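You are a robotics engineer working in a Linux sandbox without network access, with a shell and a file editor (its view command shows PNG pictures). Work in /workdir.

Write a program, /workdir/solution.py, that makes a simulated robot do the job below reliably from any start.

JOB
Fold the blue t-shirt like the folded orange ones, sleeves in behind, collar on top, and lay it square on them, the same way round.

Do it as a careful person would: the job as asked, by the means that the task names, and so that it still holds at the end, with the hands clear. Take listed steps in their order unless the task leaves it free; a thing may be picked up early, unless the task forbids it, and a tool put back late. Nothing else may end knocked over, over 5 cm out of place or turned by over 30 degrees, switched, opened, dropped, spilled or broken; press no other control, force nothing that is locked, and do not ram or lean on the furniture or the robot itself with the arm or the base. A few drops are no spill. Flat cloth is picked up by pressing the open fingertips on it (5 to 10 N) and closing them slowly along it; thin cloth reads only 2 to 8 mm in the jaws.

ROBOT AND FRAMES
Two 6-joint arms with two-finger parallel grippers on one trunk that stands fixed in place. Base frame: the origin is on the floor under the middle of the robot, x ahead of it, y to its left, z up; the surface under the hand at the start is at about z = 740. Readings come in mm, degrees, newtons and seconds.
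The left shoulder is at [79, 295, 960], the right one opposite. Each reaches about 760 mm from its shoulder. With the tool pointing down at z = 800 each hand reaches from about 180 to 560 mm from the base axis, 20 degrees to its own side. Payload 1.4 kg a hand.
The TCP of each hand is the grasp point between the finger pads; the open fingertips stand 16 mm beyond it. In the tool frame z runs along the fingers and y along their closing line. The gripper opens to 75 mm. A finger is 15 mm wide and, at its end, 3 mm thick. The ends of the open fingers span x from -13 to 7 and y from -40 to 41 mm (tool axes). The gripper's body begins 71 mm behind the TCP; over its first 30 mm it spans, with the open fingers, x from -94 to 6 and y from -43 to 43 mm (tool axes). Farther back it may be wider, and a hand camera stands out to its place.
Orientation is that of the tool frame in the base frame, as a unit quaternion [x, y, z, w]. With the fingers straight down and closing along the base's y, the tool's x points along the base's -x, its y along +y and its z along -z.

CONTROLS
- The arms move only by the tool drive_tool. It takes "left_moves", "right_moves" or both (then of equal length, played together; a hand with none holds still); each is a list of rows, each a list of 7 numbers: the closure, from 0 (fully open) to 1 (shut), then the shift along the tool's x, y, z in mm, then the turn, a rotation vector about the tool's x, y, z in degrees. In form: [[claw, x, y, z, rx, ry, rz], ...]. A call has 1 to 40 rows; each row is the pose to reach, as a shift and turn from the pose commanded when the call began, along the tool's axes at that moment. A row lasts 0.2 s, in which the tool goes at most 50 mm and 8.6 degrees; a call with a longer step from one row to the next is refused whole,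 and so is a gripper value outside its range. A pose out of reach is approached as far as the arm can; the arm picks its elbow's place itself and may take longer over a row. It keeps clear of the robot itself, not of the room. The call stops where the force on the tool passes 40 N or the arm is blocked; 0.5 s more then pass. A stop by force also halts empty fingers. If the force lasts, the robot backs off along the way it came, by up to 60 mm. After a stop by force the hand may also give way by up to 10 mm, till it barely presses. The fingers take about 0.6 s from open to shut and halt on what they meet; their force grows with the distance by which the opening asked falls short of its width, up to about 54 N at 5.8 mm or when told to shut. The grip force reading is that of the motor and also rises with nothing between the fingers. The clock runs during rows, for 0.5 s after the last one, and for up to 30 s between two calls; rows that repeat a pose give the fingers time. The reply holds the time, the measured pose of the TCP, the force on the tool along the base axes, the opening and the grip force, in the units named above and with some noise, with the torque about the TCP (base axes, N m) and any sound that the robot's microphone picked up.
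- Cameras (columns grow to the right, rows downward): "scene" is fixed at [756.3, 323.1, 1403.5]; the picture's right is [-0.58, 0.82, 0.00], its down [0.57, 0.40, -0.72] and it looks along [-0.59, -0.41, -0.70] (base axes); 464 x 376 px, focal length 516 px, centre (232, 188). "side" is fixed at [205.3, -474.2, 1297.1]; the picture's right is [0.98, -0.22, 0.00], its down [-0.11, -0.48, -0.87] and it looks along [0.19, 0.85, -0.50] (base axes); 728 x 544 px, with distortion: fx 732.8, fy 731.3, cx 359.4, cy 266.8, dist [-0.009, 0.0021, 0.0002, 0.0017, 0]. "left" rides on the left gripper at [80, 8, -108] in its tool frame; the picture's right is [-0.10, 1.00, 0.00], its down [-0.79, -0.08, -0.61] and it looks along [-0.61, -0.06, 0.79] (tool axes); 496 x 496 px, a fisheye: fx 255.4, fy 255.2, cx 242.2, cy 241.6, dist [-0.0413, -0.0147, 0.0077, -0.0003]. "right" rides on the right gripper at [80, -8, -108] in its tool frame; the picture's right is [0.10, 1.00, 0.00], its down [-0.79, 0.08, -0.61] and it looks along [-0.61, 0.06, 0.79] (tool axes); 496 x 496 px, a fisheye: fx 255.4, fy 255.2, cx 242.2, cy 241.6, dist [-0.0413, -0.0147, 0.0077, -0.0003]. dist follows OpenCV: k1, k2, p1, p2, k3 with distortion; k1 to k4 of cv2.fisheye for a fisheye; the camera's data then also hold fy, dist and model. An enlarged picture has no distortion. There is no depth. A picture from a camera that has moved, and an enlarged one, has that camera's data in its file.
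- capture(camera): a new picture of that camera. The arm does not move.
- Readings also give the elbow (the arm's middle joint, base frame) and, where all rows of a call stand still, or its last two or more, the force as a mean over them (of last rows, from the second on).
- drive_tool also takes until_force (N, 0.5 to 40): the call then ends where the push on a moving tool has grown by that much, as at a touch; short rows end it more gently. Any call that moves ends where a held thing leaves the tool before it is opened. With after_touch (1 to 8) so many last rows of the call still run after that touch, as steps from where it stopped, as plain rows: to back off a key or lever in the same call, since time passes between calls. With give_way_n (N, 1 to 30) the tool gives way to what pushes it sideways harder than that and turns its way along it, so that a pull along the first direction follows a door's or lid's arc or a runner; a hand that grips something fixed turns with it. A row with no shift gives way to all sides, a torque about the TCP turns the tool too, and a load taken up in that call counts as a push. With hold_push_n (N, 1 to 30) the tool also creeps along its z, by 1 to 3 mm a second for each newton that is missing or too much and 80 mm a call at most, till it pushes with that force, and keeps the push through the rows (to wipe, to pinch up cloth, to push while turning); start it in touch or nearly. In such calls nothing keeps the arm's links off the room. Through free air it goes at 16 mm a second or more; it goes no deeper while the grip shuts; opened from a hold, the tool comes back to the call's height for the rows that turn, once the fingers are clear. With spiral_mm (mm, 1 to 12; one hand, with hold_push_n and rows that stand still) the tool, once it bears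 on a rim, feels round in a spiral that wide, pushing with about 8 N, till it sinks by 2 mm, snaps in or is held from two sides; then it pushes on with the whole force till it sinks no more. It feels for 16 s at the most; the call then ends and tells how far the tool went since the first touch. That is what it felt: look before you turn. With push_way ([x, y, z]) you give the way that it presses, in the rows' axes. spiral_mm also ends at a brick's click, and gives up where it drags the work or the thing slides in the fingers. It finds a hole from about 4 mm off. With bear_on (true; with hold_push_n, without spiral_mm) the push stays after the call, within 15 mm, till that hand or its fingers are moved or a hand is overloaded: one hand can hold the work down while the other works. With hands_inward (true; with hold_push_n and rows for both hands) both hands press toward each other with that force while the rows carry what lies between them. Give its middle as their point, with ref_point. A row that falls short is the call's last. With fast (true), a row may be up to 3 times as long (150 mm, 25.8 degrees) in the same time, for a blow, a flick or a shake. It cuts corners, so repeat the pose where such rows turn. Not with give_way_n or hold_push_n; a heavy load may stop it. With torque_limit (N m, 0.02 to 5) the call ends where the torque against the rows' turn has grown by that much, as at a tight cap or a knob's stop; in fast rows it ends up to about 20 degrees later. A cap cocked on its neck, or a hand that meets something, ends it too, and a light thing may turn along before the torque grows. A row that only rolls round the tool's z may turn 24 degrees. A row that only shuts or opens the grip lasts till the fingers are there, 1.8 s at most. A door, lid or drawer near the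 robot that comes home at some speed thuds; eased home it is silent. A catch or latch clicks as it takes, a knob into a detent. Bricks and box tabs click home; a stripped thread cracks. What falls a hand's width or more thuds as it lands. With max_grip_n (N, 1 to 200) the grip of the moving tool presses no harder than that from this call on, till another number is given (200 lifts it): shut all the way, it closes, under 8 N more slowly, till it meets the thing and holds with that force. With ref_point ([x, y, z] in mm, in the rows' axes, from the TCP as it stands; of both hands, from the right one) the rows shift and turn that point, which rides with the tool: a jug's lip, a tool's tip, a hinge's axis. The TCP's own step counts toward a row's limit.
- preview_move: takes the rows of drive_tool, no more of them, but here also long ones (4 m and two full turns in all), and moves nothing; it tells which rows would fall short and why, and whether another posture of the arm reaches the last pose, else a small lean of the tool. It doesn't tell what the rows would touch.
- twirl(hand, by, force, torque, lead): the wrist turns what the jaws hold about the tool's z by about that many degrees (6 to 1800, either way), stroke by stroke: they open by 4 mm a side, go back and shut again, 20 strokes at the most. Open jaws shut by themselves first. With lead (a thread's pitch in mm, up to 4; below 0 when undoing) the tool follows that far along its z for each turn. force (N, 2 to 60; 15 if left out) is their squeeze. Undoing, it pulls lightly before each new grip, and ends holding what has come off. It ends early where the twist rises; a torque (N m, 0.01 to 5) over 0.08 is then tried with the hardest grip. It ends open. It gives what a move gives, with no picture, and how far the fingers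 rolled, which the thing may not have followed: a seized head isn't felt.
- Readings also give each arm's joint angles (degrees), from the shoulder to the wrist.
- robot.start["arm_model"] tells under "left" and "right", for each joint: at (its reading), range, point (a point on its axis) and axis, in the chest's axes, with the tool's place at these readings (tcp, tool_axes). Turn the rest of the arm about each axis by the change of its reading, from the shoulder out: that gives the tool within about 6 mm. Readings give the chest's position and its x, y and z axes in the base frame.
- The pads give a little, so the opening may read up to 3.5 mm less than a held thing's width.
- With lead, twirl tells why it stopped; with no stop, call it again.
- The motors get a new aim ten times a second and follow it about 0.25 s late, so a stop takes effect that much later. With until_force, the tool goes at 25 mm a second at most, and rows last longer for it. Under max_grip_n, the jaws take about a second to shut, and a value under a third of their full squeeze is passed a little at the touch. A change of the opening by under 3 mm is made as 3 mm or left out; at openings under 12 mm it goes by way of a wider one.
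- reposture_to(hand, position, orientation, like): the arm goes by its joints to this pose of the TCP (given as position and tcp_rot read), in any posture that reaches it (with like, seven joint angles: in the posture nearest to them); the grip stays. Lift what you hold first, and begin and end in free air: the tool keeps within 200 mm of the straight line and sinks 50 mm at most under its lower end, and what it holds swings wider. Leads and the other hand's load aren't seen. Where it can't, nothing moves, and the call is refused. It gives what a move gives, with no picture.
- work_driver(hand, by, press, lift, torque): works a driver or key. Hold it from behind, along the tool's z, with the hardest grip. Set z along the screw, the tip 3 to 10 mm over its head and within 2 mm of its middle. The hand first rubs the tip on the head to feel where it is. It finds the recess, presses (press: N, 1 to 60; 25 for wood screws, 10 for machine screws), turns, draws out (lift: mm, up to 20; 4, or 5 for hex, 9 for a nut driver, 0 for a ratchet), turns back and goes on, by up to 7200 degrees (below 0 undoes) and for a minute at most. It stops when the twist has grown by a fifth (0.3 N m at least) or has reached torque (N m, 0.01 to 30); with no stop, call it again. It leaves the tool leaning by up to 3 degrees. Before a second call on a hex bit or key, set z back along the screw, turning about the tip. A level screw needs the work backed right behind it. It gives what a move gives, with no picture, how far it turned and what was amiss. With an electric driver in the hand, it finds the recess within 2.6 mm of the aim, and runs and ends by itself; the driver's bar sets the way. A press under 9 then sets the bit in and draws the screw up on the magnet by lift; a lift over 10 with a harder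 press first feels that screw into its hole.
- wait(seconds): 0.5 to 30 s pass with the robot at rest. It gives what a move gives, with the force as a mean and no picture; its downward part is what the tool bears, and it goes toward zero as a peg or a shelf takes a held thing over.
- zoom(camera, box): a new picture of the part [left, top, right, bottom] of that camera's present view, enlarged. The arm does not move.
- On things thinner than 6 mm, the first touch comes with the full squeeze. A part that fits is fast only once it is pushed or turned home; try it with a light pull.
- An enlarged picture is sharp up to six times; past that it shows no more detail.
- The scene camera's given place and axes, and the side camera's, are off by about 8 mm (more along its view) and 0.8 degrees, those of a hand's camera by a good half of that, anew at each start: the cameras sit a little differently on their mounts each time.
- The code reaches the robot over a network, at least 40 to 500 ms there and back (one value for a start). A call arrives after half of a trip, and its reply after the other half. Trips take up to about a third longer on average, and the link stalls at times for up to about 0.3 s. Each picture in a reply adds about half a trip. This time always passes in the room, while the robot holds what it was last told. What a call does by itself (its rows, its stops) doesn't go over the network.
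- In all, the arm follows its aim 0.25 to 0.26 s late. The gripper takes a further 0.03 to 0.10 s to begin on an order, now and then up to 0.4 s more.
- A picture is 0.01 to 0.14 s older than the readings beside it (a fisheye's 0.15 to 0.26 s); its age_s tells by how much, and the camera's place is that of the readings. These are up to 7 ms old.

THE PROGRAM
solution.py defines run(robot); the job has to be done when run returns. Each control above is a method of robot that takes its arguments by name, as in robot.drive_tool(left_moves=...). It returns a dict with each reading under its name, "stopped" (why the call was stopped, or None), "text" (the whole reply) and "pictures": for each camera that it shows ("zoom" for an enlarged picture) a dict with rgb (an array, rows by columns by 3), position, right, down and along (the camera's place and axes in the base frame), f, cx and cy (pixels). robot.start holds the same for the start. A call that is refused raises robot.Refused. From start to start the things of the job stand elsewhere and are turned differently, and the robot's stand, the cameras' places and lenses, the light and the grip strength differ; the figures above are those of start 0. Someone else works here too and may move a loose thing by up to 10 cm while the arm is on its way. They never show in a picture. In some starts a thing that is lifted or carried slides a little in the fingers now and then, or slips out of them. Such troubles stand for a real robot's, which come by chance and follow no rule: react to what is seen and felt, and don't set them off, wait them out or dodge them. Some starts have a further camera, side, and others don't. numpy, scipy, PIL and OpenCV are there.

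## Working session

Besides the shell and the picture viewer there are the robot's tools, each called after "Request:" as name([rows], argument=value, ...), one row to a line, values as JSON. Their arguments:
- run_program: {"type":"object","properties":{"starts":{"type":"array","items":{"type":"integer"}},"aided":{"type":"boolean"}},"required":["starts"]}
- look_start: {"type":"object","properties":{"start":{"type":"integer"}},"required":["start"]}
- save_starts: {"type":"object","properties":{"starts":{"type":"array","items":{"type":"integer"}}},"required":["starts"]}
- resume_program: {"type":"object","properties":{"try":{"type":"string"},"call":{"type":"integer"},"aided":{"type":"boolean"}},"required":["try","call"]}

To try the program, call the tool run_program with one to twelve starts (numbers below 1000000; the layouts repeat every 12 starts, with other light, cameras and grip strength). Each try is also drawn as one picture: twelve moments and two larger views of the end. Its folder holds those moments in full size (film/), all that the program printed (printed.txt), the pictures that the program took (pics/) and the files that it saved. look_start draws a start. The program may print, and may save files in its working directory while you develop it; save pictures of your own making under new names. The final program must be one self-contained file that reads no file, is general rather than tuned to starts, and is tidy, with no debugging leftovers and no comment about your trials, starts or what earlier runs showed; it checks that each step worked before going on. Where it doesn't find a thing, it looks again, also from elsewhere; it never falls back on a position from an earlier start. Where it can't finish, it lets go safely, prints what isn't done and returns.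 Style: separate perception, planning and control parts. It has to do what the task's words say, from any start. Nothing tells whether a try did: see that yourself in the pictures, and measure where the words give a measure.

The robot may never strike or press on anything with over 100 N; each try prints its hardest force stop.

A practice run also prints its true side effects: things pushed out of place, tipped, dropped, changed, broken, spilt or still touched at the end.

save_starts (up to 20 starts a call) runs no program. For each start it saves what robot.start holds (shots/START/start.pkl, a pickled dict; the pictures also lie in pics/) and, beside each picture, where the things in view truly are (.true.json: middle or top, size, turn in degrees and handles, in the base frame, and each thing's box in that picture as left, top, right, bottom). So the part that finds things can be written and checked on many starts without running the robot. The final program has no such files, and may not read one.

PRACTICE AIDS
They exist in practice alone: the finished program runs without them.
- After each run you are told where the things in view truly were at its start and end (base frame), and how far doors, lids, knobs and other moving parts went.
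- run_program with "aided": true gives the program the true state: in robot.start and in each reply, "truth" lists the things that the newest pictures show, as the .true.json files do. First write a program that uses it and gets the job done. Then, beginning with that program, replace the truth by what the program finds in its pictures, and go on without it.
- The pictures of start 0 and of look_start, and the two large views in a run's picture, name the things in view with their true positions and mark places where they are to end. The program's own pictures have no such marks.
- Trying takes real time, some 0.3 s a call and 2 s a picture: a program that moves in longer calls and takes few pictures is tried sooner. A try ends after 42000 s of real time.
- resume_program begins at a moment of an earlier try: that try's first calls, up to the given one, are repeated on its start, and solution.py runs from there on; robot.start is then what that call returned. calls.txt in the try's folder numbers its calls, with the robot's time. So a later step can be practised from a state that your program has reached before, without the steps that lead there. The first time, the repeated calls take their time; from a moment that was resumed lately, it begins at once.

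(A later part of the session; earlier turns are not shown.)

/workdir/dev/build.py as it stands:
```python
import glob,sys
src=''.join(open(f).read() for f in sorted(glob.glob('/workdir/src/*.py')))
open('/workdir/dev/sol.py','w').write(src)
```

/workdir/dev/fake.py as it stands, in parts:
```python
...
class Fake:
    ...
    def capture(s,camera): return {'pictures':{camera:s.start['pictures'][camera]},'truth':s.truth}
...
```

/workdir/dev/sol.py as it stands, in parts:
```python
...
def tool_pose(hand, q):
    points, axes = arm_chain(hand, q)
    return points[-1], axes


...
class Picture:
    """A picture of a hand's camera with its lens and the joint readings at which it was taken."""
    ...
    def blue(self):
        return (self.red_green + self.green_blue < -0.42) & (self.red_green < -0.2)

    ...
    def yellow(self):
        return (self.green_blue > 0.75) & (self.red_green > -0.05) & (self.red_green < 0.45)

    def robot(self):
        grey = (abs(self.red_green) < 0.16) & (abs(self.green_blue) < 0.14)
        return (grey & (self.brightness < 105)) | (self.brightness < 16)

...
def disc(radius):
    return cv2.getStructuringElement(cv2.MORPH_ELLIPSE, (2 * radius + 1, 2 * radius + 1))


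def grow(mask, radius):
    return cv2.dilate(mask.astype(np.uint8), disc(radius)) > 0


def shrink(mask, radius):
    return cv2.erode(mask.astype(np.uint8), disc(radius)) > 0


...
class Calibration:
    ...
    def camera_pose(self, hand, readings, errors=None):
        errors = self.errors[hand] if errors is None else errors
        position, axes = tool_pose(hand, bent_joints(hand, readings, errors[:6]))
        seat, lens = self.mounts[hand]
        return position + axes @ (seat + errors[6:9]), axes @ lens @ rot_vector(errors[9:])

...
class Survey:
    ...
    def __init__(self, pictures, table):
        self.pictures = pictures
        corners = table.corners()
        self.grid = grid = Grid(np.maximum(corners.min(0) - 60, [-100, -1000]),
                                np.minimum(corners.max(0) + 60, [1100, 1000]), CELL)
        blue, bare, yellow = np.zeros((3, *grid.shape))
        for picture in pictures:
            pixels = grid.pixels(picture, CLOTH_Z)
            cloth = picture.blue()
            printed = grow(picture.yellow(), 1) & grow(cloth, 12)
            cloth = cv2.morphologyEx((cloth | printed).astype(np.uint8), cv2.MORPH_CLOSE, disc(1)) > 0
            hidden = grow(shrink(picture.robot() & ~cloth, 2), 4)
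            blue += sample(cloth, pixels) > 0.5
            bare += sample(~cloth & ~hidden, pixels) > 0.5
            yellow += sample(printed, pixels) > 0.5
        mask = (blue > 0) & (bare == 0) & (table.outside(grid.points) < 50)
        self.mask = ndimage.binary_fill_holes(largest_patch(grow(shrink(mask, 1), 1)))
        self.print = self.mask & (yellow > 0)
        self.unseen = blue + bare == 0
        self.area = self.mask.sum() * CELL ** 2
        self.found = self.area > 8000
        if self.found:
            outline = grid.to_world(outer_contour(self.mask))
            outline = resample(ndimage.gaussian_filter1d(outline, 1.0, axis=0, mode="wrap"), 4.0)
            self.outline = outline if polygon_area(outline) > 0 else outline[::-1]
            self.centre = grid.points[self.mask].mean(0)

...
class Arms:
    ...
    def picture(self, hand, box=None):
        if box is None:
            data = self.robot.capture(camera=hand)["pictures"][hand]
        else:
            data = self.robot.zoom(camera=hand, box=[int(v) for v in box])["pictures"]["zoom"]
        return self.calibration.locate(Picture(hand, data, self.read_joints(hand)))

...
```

View /tmp/m1.png

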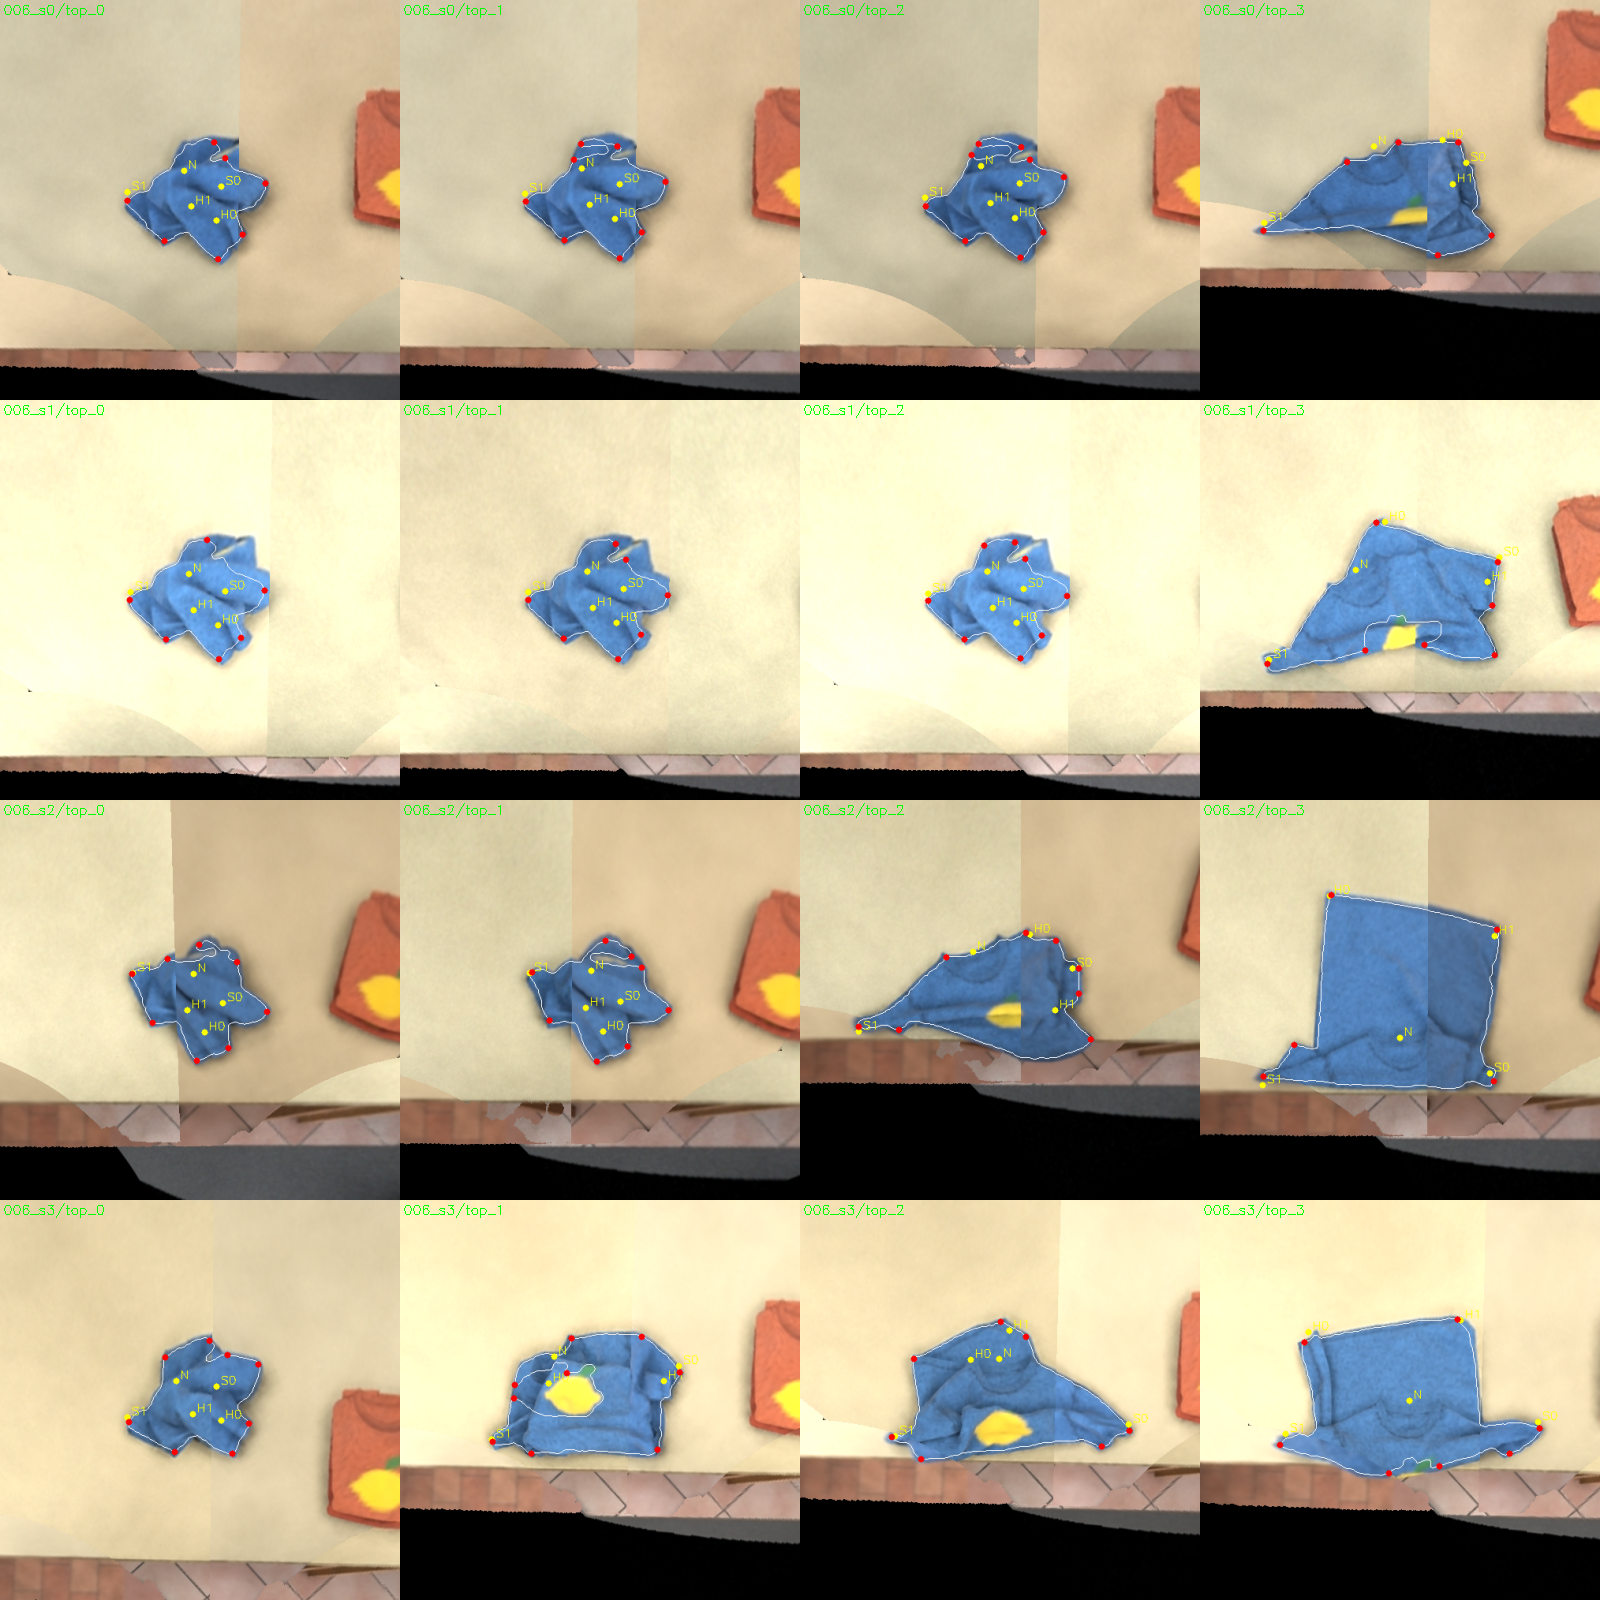

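View /tmp/m2.png

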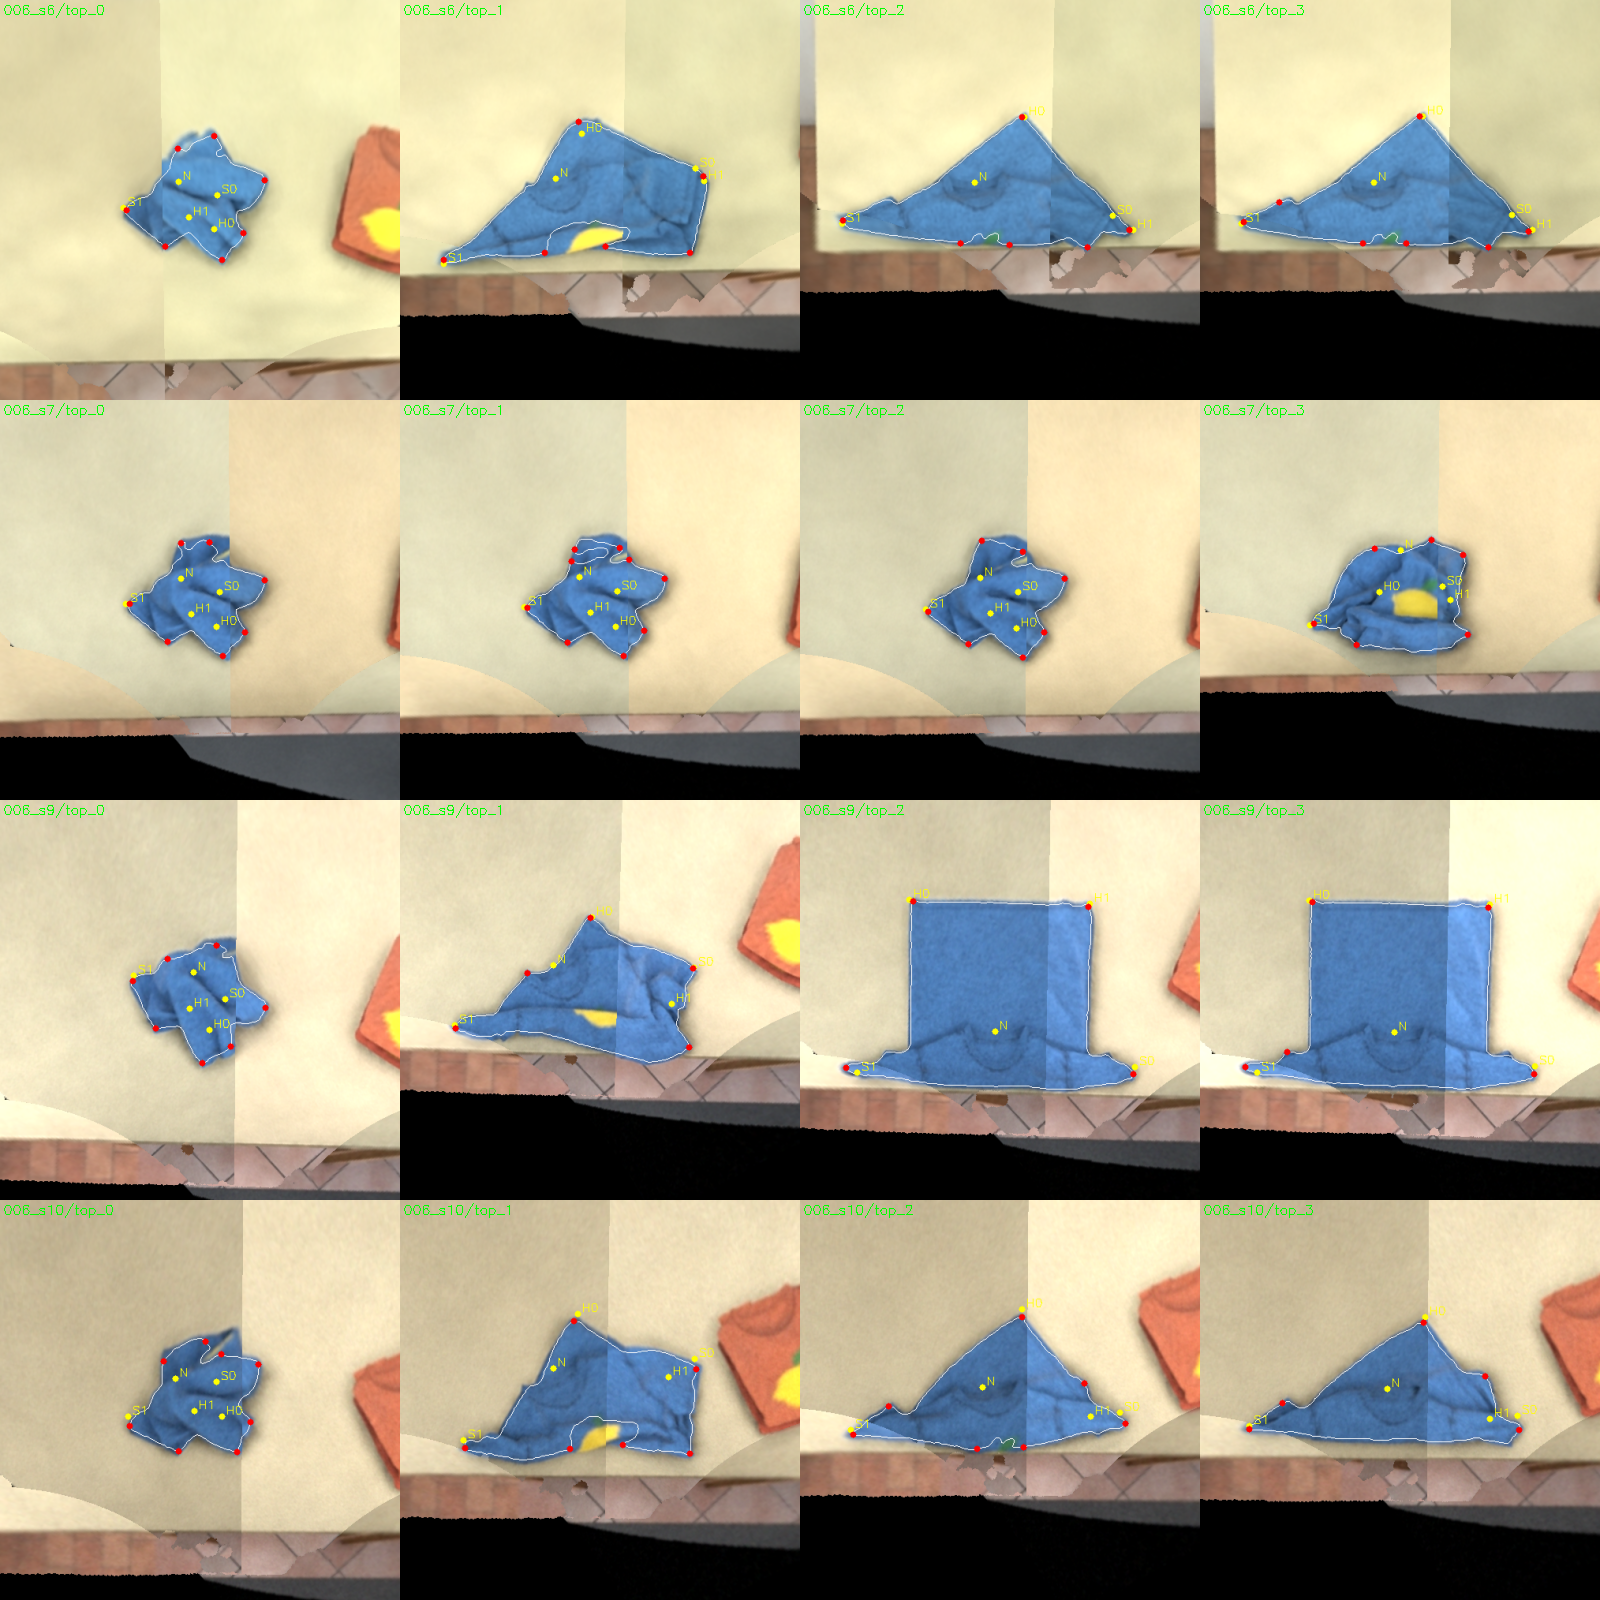

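View /tmp/m3.png

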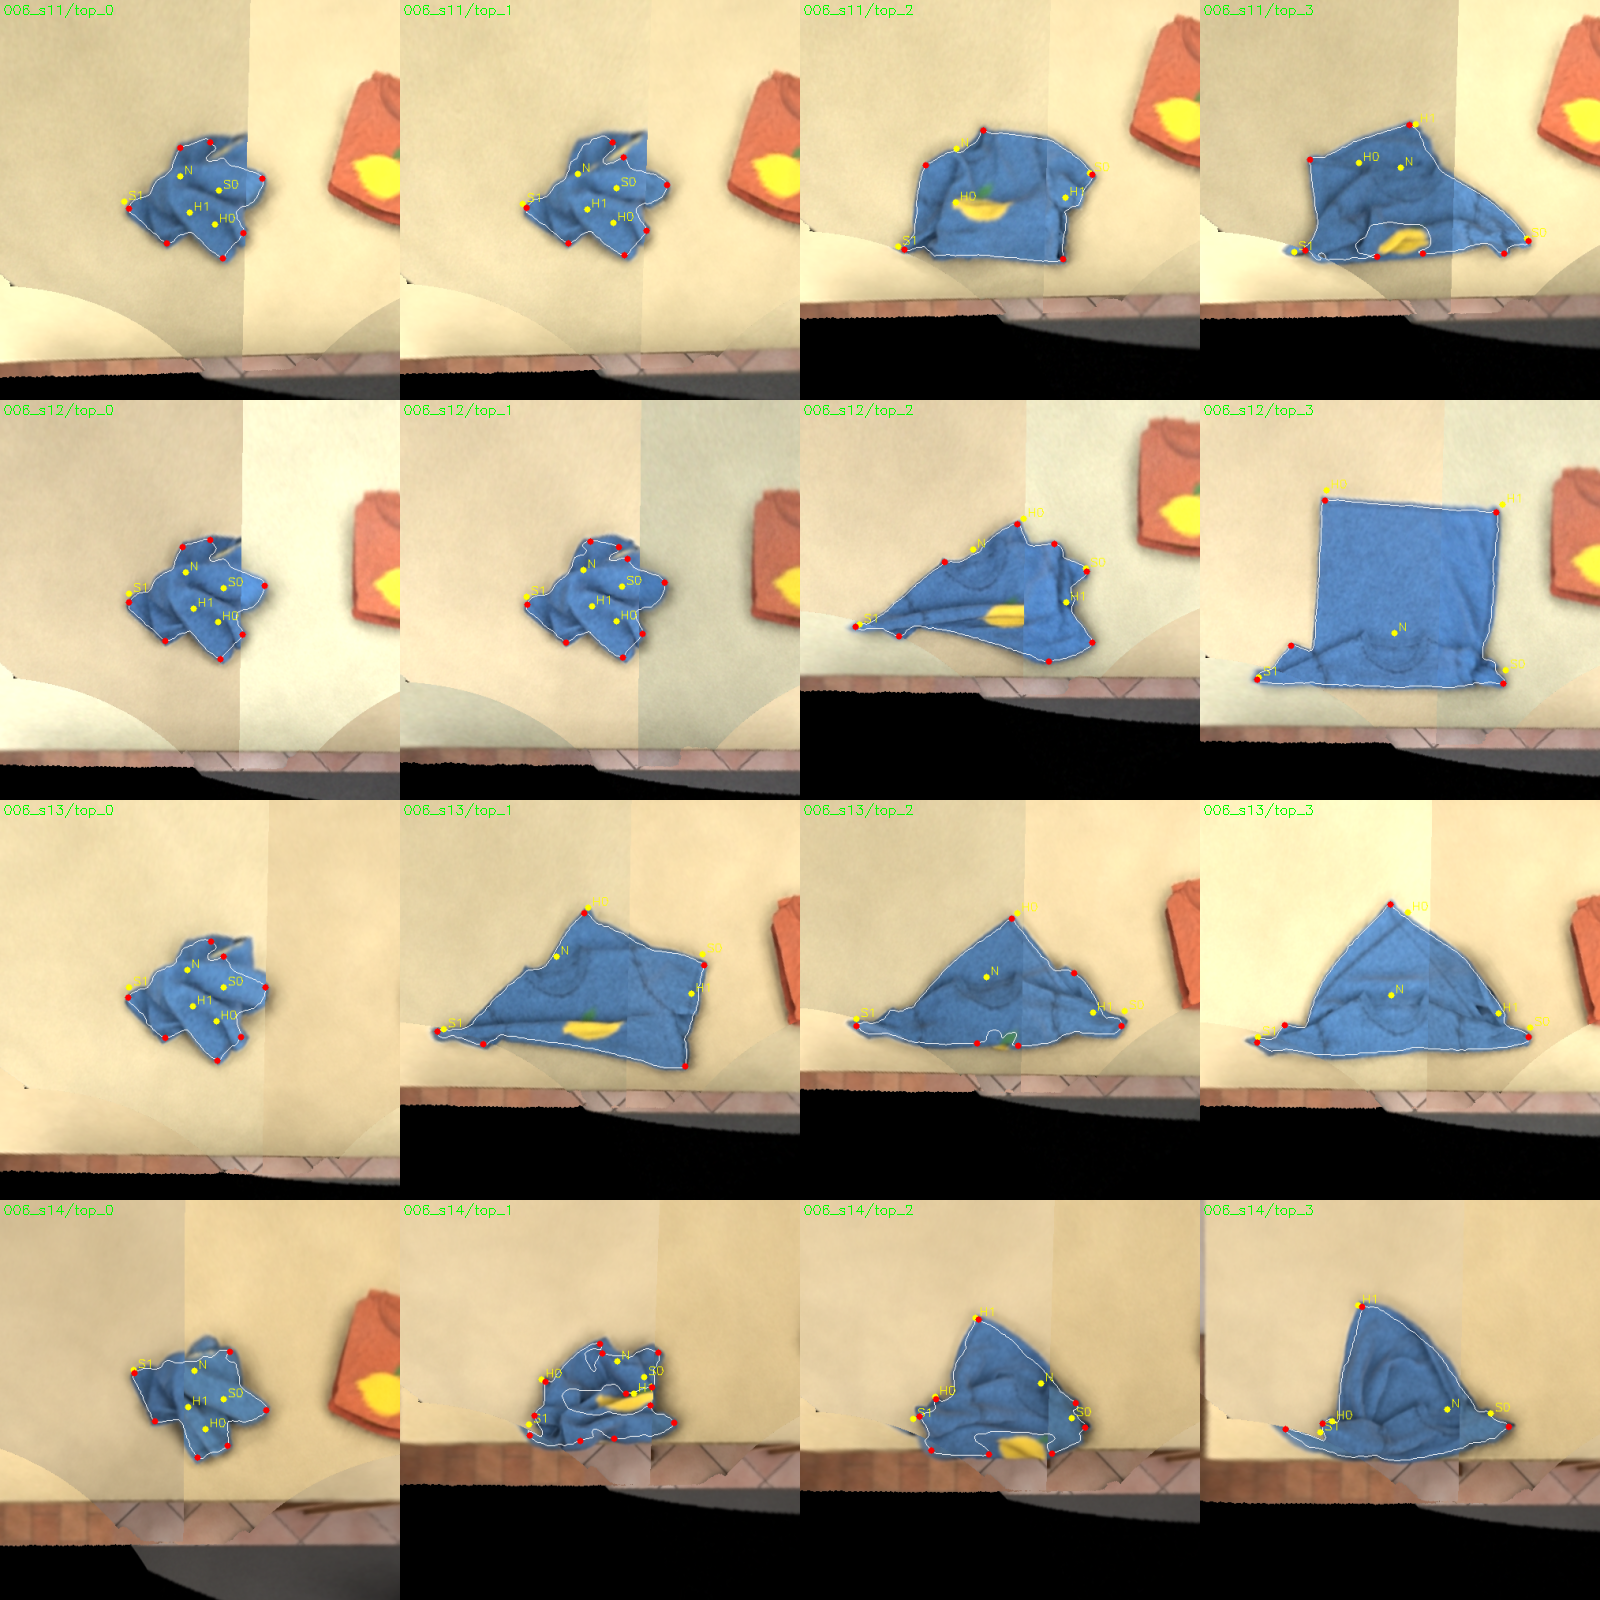

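```bash
cd /workdir
head -50 runs/006_start9/calls.txt | cut -c1-150; ls runs/006_start9
cat > solution.py <<'E'
import time,os
def run(robot):
    t=time.time()
    for i in range(8): robot.capture(camera='left')
    print(os.getcwd(),t%10000,time.time()%10000,list(robot.start.keys()))
E
```

```text
1 2.0 s drive_tool
2 2.1 s capture
3 2.3 s capture
4 4.7 s drive_tool
5 4.8 s capture
6 5.0 s capture
7 7.7 s drive_tool
8 7.8 s capture
9 8.0 s capture
10 10.3 s drive_tool
11 10.4 s capture
12 10.6 s capture
13 12.9 s drive_tool
14 13.0 s capture
15 13.2 s capture
16 14.9 s drive_tool
17 15.1 s capture
18 15.2 s capture
19 20.2 s drive_tool
20 21.6 s drive_tool
21 23.1 s drive_tool
22 24.5 s drive_tool
23 25.9 s drive_tool
24 28.6 s drive_tool
25 30.1 s drive_tool
26 31.5 s drive_tool
27 32.9 s drive_tool
28 34.4 s drive_tool
29 37.2 s drive_tool
30 37.3 s capture
31 37.5 s capture
32 39.6 s drive_tool
33 42.0 s drive_tool
34 44.5 s drive_tool
35 45.5 s drive_tool
36 46.6 s drive_tool
37 47.7 s drive_tool
38 50.5 s drive_tool
39 56.8 s drive_tool
40 56.9 s capture
41 57.1 s capture
42 59.4 s drive_tool
43 61.7 s drive_tool
44 64.4 s drive_tool
45 65.4 s drive_tool
46 68.2 s drive_tool
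47 74.3 s drive_tool
48 74.4 s capture
49 74.6 s capture
50 77.1 s drive_tool
cal.pkl
calls.pkl
calls.txt
film
film.png
log.txt
pics
printed.txt
shot_002_left.pkl
shot_003_right.pkl
shot_005_left.pkl
shot_006_right.pkl
shot_008_left.pkl
shot_009_right.pkl
shot_011_left.pkl
shot_012_right.pkl
shot_014_left.pkl
shot_015_right.pkl
shot_017_left.pkl
shot_018_right.pkl
shot_030_left.pkl
shot_031_right.pkl
shot_040_left.pkl
shot_041_right.pkl
shot_048_left.pkl
shot_049_right.pkl
shot_055_left.pkl
shot_056_right.pkl
solution.py
top_0.png
top_1.png
top_2.png
top_3.png
```

Request:
resume_program(try="006_start9", call=1, aided=true)

```text
start 9: the program ran to its end; ended at 4 s after 8 calls; force stops 0; side effects: none; picture: runs/007_start9/film.png
truly, at the start (base frame, mm): blue t-shirt middle [520.0, 70.0, 766.0], its own corners (two of the hem, then the upper outer ends) [[461.0, 64.0, 746.0], [500.0, 101.0, 742.0], [520.0, 35.0, 741.0], [562.0, 210.0, 747.0]], the middle of its top edge [570.0, 95.0, 742.0], 20% lying open; folded orange t-shirt middle [512.0, -353.0, 771.0], turned -114.0 degrees; folded orange t-shirt middle [511.0, -345.0, 750.0], turned -116.0 degrees
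truly, at the end (base frame, mm): blue t-shirt middle [520.0, 70.0, 766.0], its own corners (two of the hem, then the upper outer ends) [[461.0, 64.0, 746.0], [500.0, 101.0, 742.0], [520.0, 35.0, 741.0], [562.0, 210.0, 747.0]], the middle of its top edge [570.0, 95.0, 742.0], 20% lying open
/workdir/runs/007_start9 1081.7665770053864 1086.4242198467255 ['stopped', 'text', 'time_s', 'left_position', 'left_tcp_rot', 'left_force', 'left_mean force', 'left_moment', 'left_grip_width', 'left_gripper_force', 'left_joint angles', 'left_elbow', 'right_position', 'right_tcp_rot', 'right_force', 'right_mean force', 'right_moment', 'right_grip_width', 'right_gripper_force', 'right_joint angles', 'right_elbow', "left joints allow a turn about the tool's z of", "right joints allow a turn about the tool's z of", 'chest position', 'chest axes', 'truth', 'pictures', 'arm_model']
```

Request:
resume_program(try="006_start12", call=1, aided=true)

```text
start 12: the program ran to its end; ended at 3 s after 8 calls; force stops 0; side effects: none; picture: runs/008_start12/film.png
truly, at the start (base frame, mm): blue t-shirt middle [490.0, 77.0, 766.0], its own corners (two of the hem, then the upper outer ends) [[435.0, 53.0, 746.0], [461.0, 100.0, 742.0], [500.0, 44.0, 741.0], [487.0, 223.0, 747.0]], the middle of its top edge [529.0, 116.0, 742.0], 20% lying open
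truly, at the end (base frame, mm): blue t-shirt middle [490.0, 77.0, 766.0], its own corners (two of the hem, then the upper outer ends) [[435.0, 53.0, 746.0], [461.0, 100.0, 742.0], [500.0, 44.0, 741.0], [487.0, 223.0, 747.0]], the middle of its top edge [529.0, 116.0, 742.0], 20% lying open
/workdir/runs/008_start12 1106.5279793739319 1110.7749593257904 ['stopped', 'text', 'time_s', 'left_position', 'left_tcp_rot', 'left_force', 'left_mean force', 'left_moment', 'left_grip_width', 'left_gripper_force', 'left_joint angles', 'left_elbow', 'right_position', 'right_tcp_rot', 'right_force', 'right_mean force', 'right_moment', 'right_grip_width', 'right_gripper_force', 'right_joint angles', 'right_elbow', "left joints allow a turn about the tool's z of", "right joints allow a turn about the tool's z of", 'chest position', 'chest axes', 'truth', 'pictures', 'arm_model']
```

```bash
cd /workdir; cat dev/fake.py; python3 - <<'E'
import sys;sys.path.insert(0,'dev')
from dbg import *
import sol,cv2
# colours of leaf/lemon
d=pickle.load(open('runs/006_start3/shot_%s'%[f for f in sorted(os.listdir('runs/006_start3')) if f.startswith('shot')][14][5:],'rb'))
print(d['cam'],d['truth'])
P=sol.Picture(d['cam'],d['pic'],None)
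g=(P.red_green<-0.2)&~P.blue()
print(g.sum(),np.percentile(P.green_blue[g],[10,50,90]),np.percentile(P.red_green[g],[10,50,90]))
im=P.rgb[...,::-1].copy();im2=im.copy();im2[g]=(0,255,0);im2[P.yellow()]=(0,0,0);im2[P.blue()]=(255,0,0)
cv2.imwrite('/tmp/a.png',np.hstack([im,im2]))
E
```

```text
"""kinematic stand-in to catch errors before a slow run"""
import sys,os,pickle,glob;sys.path.insert(0,'/workdir/dev')
from sol import *
class Fake:
    class Refused(Exception):pass
    def __init__(s,st):
        s.start=pickle.load(open(f'/workdir/shots/{st}/start.pkl','rb'));s.st=st;s.t=0
        s.truth=pickle.load(open(f'/workdir/dev/cal_{st}.pkl','rb'))[2];s.start['truth']=s.truth
        s.p={h:(np.array(s.start[h+'_position']),Rotation.from_quat(s.start[h+'_tcp_rot']).as_matrix()) for h in HANDS}
    def reply(s):
        r={'stopped':None,'text':'','time_s':round(s.t,1),'truth':s.truth}
        for h in HANDS:
            r[h+'_position']=s.p[h][0].tolist();r[h+'_tcp_rot']=Rotation.from_matrix(s.p[h][1]).as_quat();r[h+'_force']=[0,0,0];r[h+'_grip_width']=5.
            r[h+'_joint angles']=np.insert(joints_for(h,*s.p[h]),2,0)
        return r
    def drive_tool(s,fast=False,**kw):
        for h in HANDS:
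            if h+'_moves' not in kw: continue
            p0,R0=s.p[h];assert len(kw[h+'_moves'])<=40
            for row in kw[h+'_moves']:
                p,R=p0+R0@row[1:4],R0@rot_vector(row[4:]);k=3 if fast else 1
                assert norm(p-s.p[h][0])<=50*k and norm(turn_between(s.p[h][1],R))<=8.6*k
                if joint_margin(joints_for(h,p,R))<0: print('LIMIT',h,p,joints_for(h,p,R))
                s.p[h]=p,R
            n=len(kw[h+'_moves'])
        s.t+=n*.2+.8;return s.reply()
    def wait(s,seconds): s.t+=seconds;return s.reply()
    def capture(s,camera): return {'pictures':{camera:s.start['pictures'][camera]},'truth':s.truth}
    def zoom(s,camera,box): return {'pictures':{'zoom':s.start['pictures'][camera]},'truth':s.truth}
left [{'name': 'blue t-shirt', 'centre': [362.0, 104.0, 758.0], 'corners': [[272.0, -47.0, 769.0], [472.0, -55.0, 746.0], [443.0, 227.0, 760.0], [284.0, 272.0, 747.0]], 'top_z': 802.0, 'own_corners': [[402.0, 173.0, 742.0], [413.0, -47.0, 741.0], [442.0, -74.0, 741.0], [293.0, 277.0, 749.0]], 'lies_open': 0.37, 'neck': [454.0, 163.0, 746.0]}, {'name': 'folded orange t-shirt', 'centre': [443.0, -321.0, 771.0], 'size': [215.0, 244.0, 21.0], 'yaw': -93.0, 'tilt': 0, 'foot_top_z': [761.0, 781.0]}]
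1101 [-0.2  0.1  0.3] [-0.3 -0.2 -0.2]
```

View /tmp/a.png

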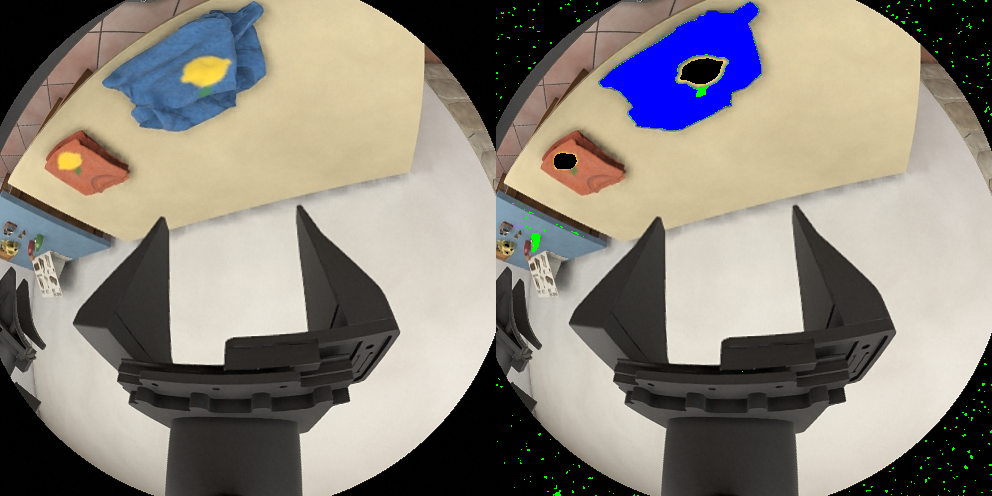

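```bash
cd /workdir; python3 - <<'E'
import re
p='src/b_vision.py';s=open(p).read()
s=s.replace('''    def robot(self):''','''    def print_on(self, cloth):
        """The yellow and green print, where it borders on this cloth."""
        green = (self.red_green < -0.2) & (self.green_blue > 0.05) & (self.brightness > 35)
        labels, _ = ndimage.label(grow(shrink(self.yellow() | green, 1), 3))
        return np.isin(labels, labels[(labels > 0) & grow(shrink(cloth, 2), 4)])

    def robot(self):''')
open(p,'w').write(s)
p='src/c_survey.py';s=open(p).read()
s=s.replace("printed = grow(picture.yellow(), 1) & grow(cloth, 12)","printed = picture.print_on(cloth)")
s=s.replace("cloth = cv2.morphologyEx((cloth | printed).astype(np.uint8), cv2.MORPH_CLOSE, disc(1)) > 0","cloth = shrink(grow(cloth | shrink(printed, 1), 2), 2)")
open(p,'w').write(s)
E
python3 dev/build.py; python3 - <<'E'
import sys;sys.path.insert(0,'/workdir/dev')
from dbg import *
from sol import *
C=pickle.load(open('/workdir/runs/006_start9/cal.pkl','rb'))
for q in ([25,-12,76,85,90,0],[25,-12,82,85,90,0],[25,-5,78,85,90,0],[25,0,72,85,90,0],[25,5,68,85,90,0],[25,10,66,85,90,0],[25,-20,88,85,90,0]):
    p,R=C.camera_pose('left',np.array(q,float),np.zeros(12));a=np.degrees(np.arccos(-R[2,2]));h=p[2]-740
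    print(q,p,round(a),'ahead',h*np.tan(np.radians([a-53,a-8])),tool_pose('left',np.array(q,float))[0])
E
```

```text
[25, -12, 76, 85, 90, 0] [ 172.4  255.7 1201.4] 68 ahead [124.9 803.9] [ 282.1  196.4 1150.9]
[25, -12, 82, 85, 90, 0] [ 170.2  256.7 1185.3] 62 ahead [ 72.  617.2] [ 274.3  200.1 1122. ]
[25, -5, 78, 85, 90, 0] [ 197.5  244.  1181.9] 59 ahead [ 47.7 549. ] [ 298.3  188.9 1112.7]
[25, 0, 72, 85, 90, 0] [ 219.1  233.9 1185.4] 60 ahead [ 55.7 572.6] [ 320.9  178.3 1118.4]
[25, 5, 68, 85, 90, 0] [ 239.5  224.4 1181.5] 59 ahead [ 47.2 547.2] [ 340.   169.4 1112.7]
[25, 10, 66, 85, 90, 0] [ 258.1  215.7 1170.5] 56 ahead [ 23.2 479.6] [ 355.2  162.4 1095.9]
[25, -20, 88, 85, 90, 0] [ 138.8  271.4 1180.7] 64 ahead [ 87.5 658.9] [ 245.1  213.7 1121.4]
```

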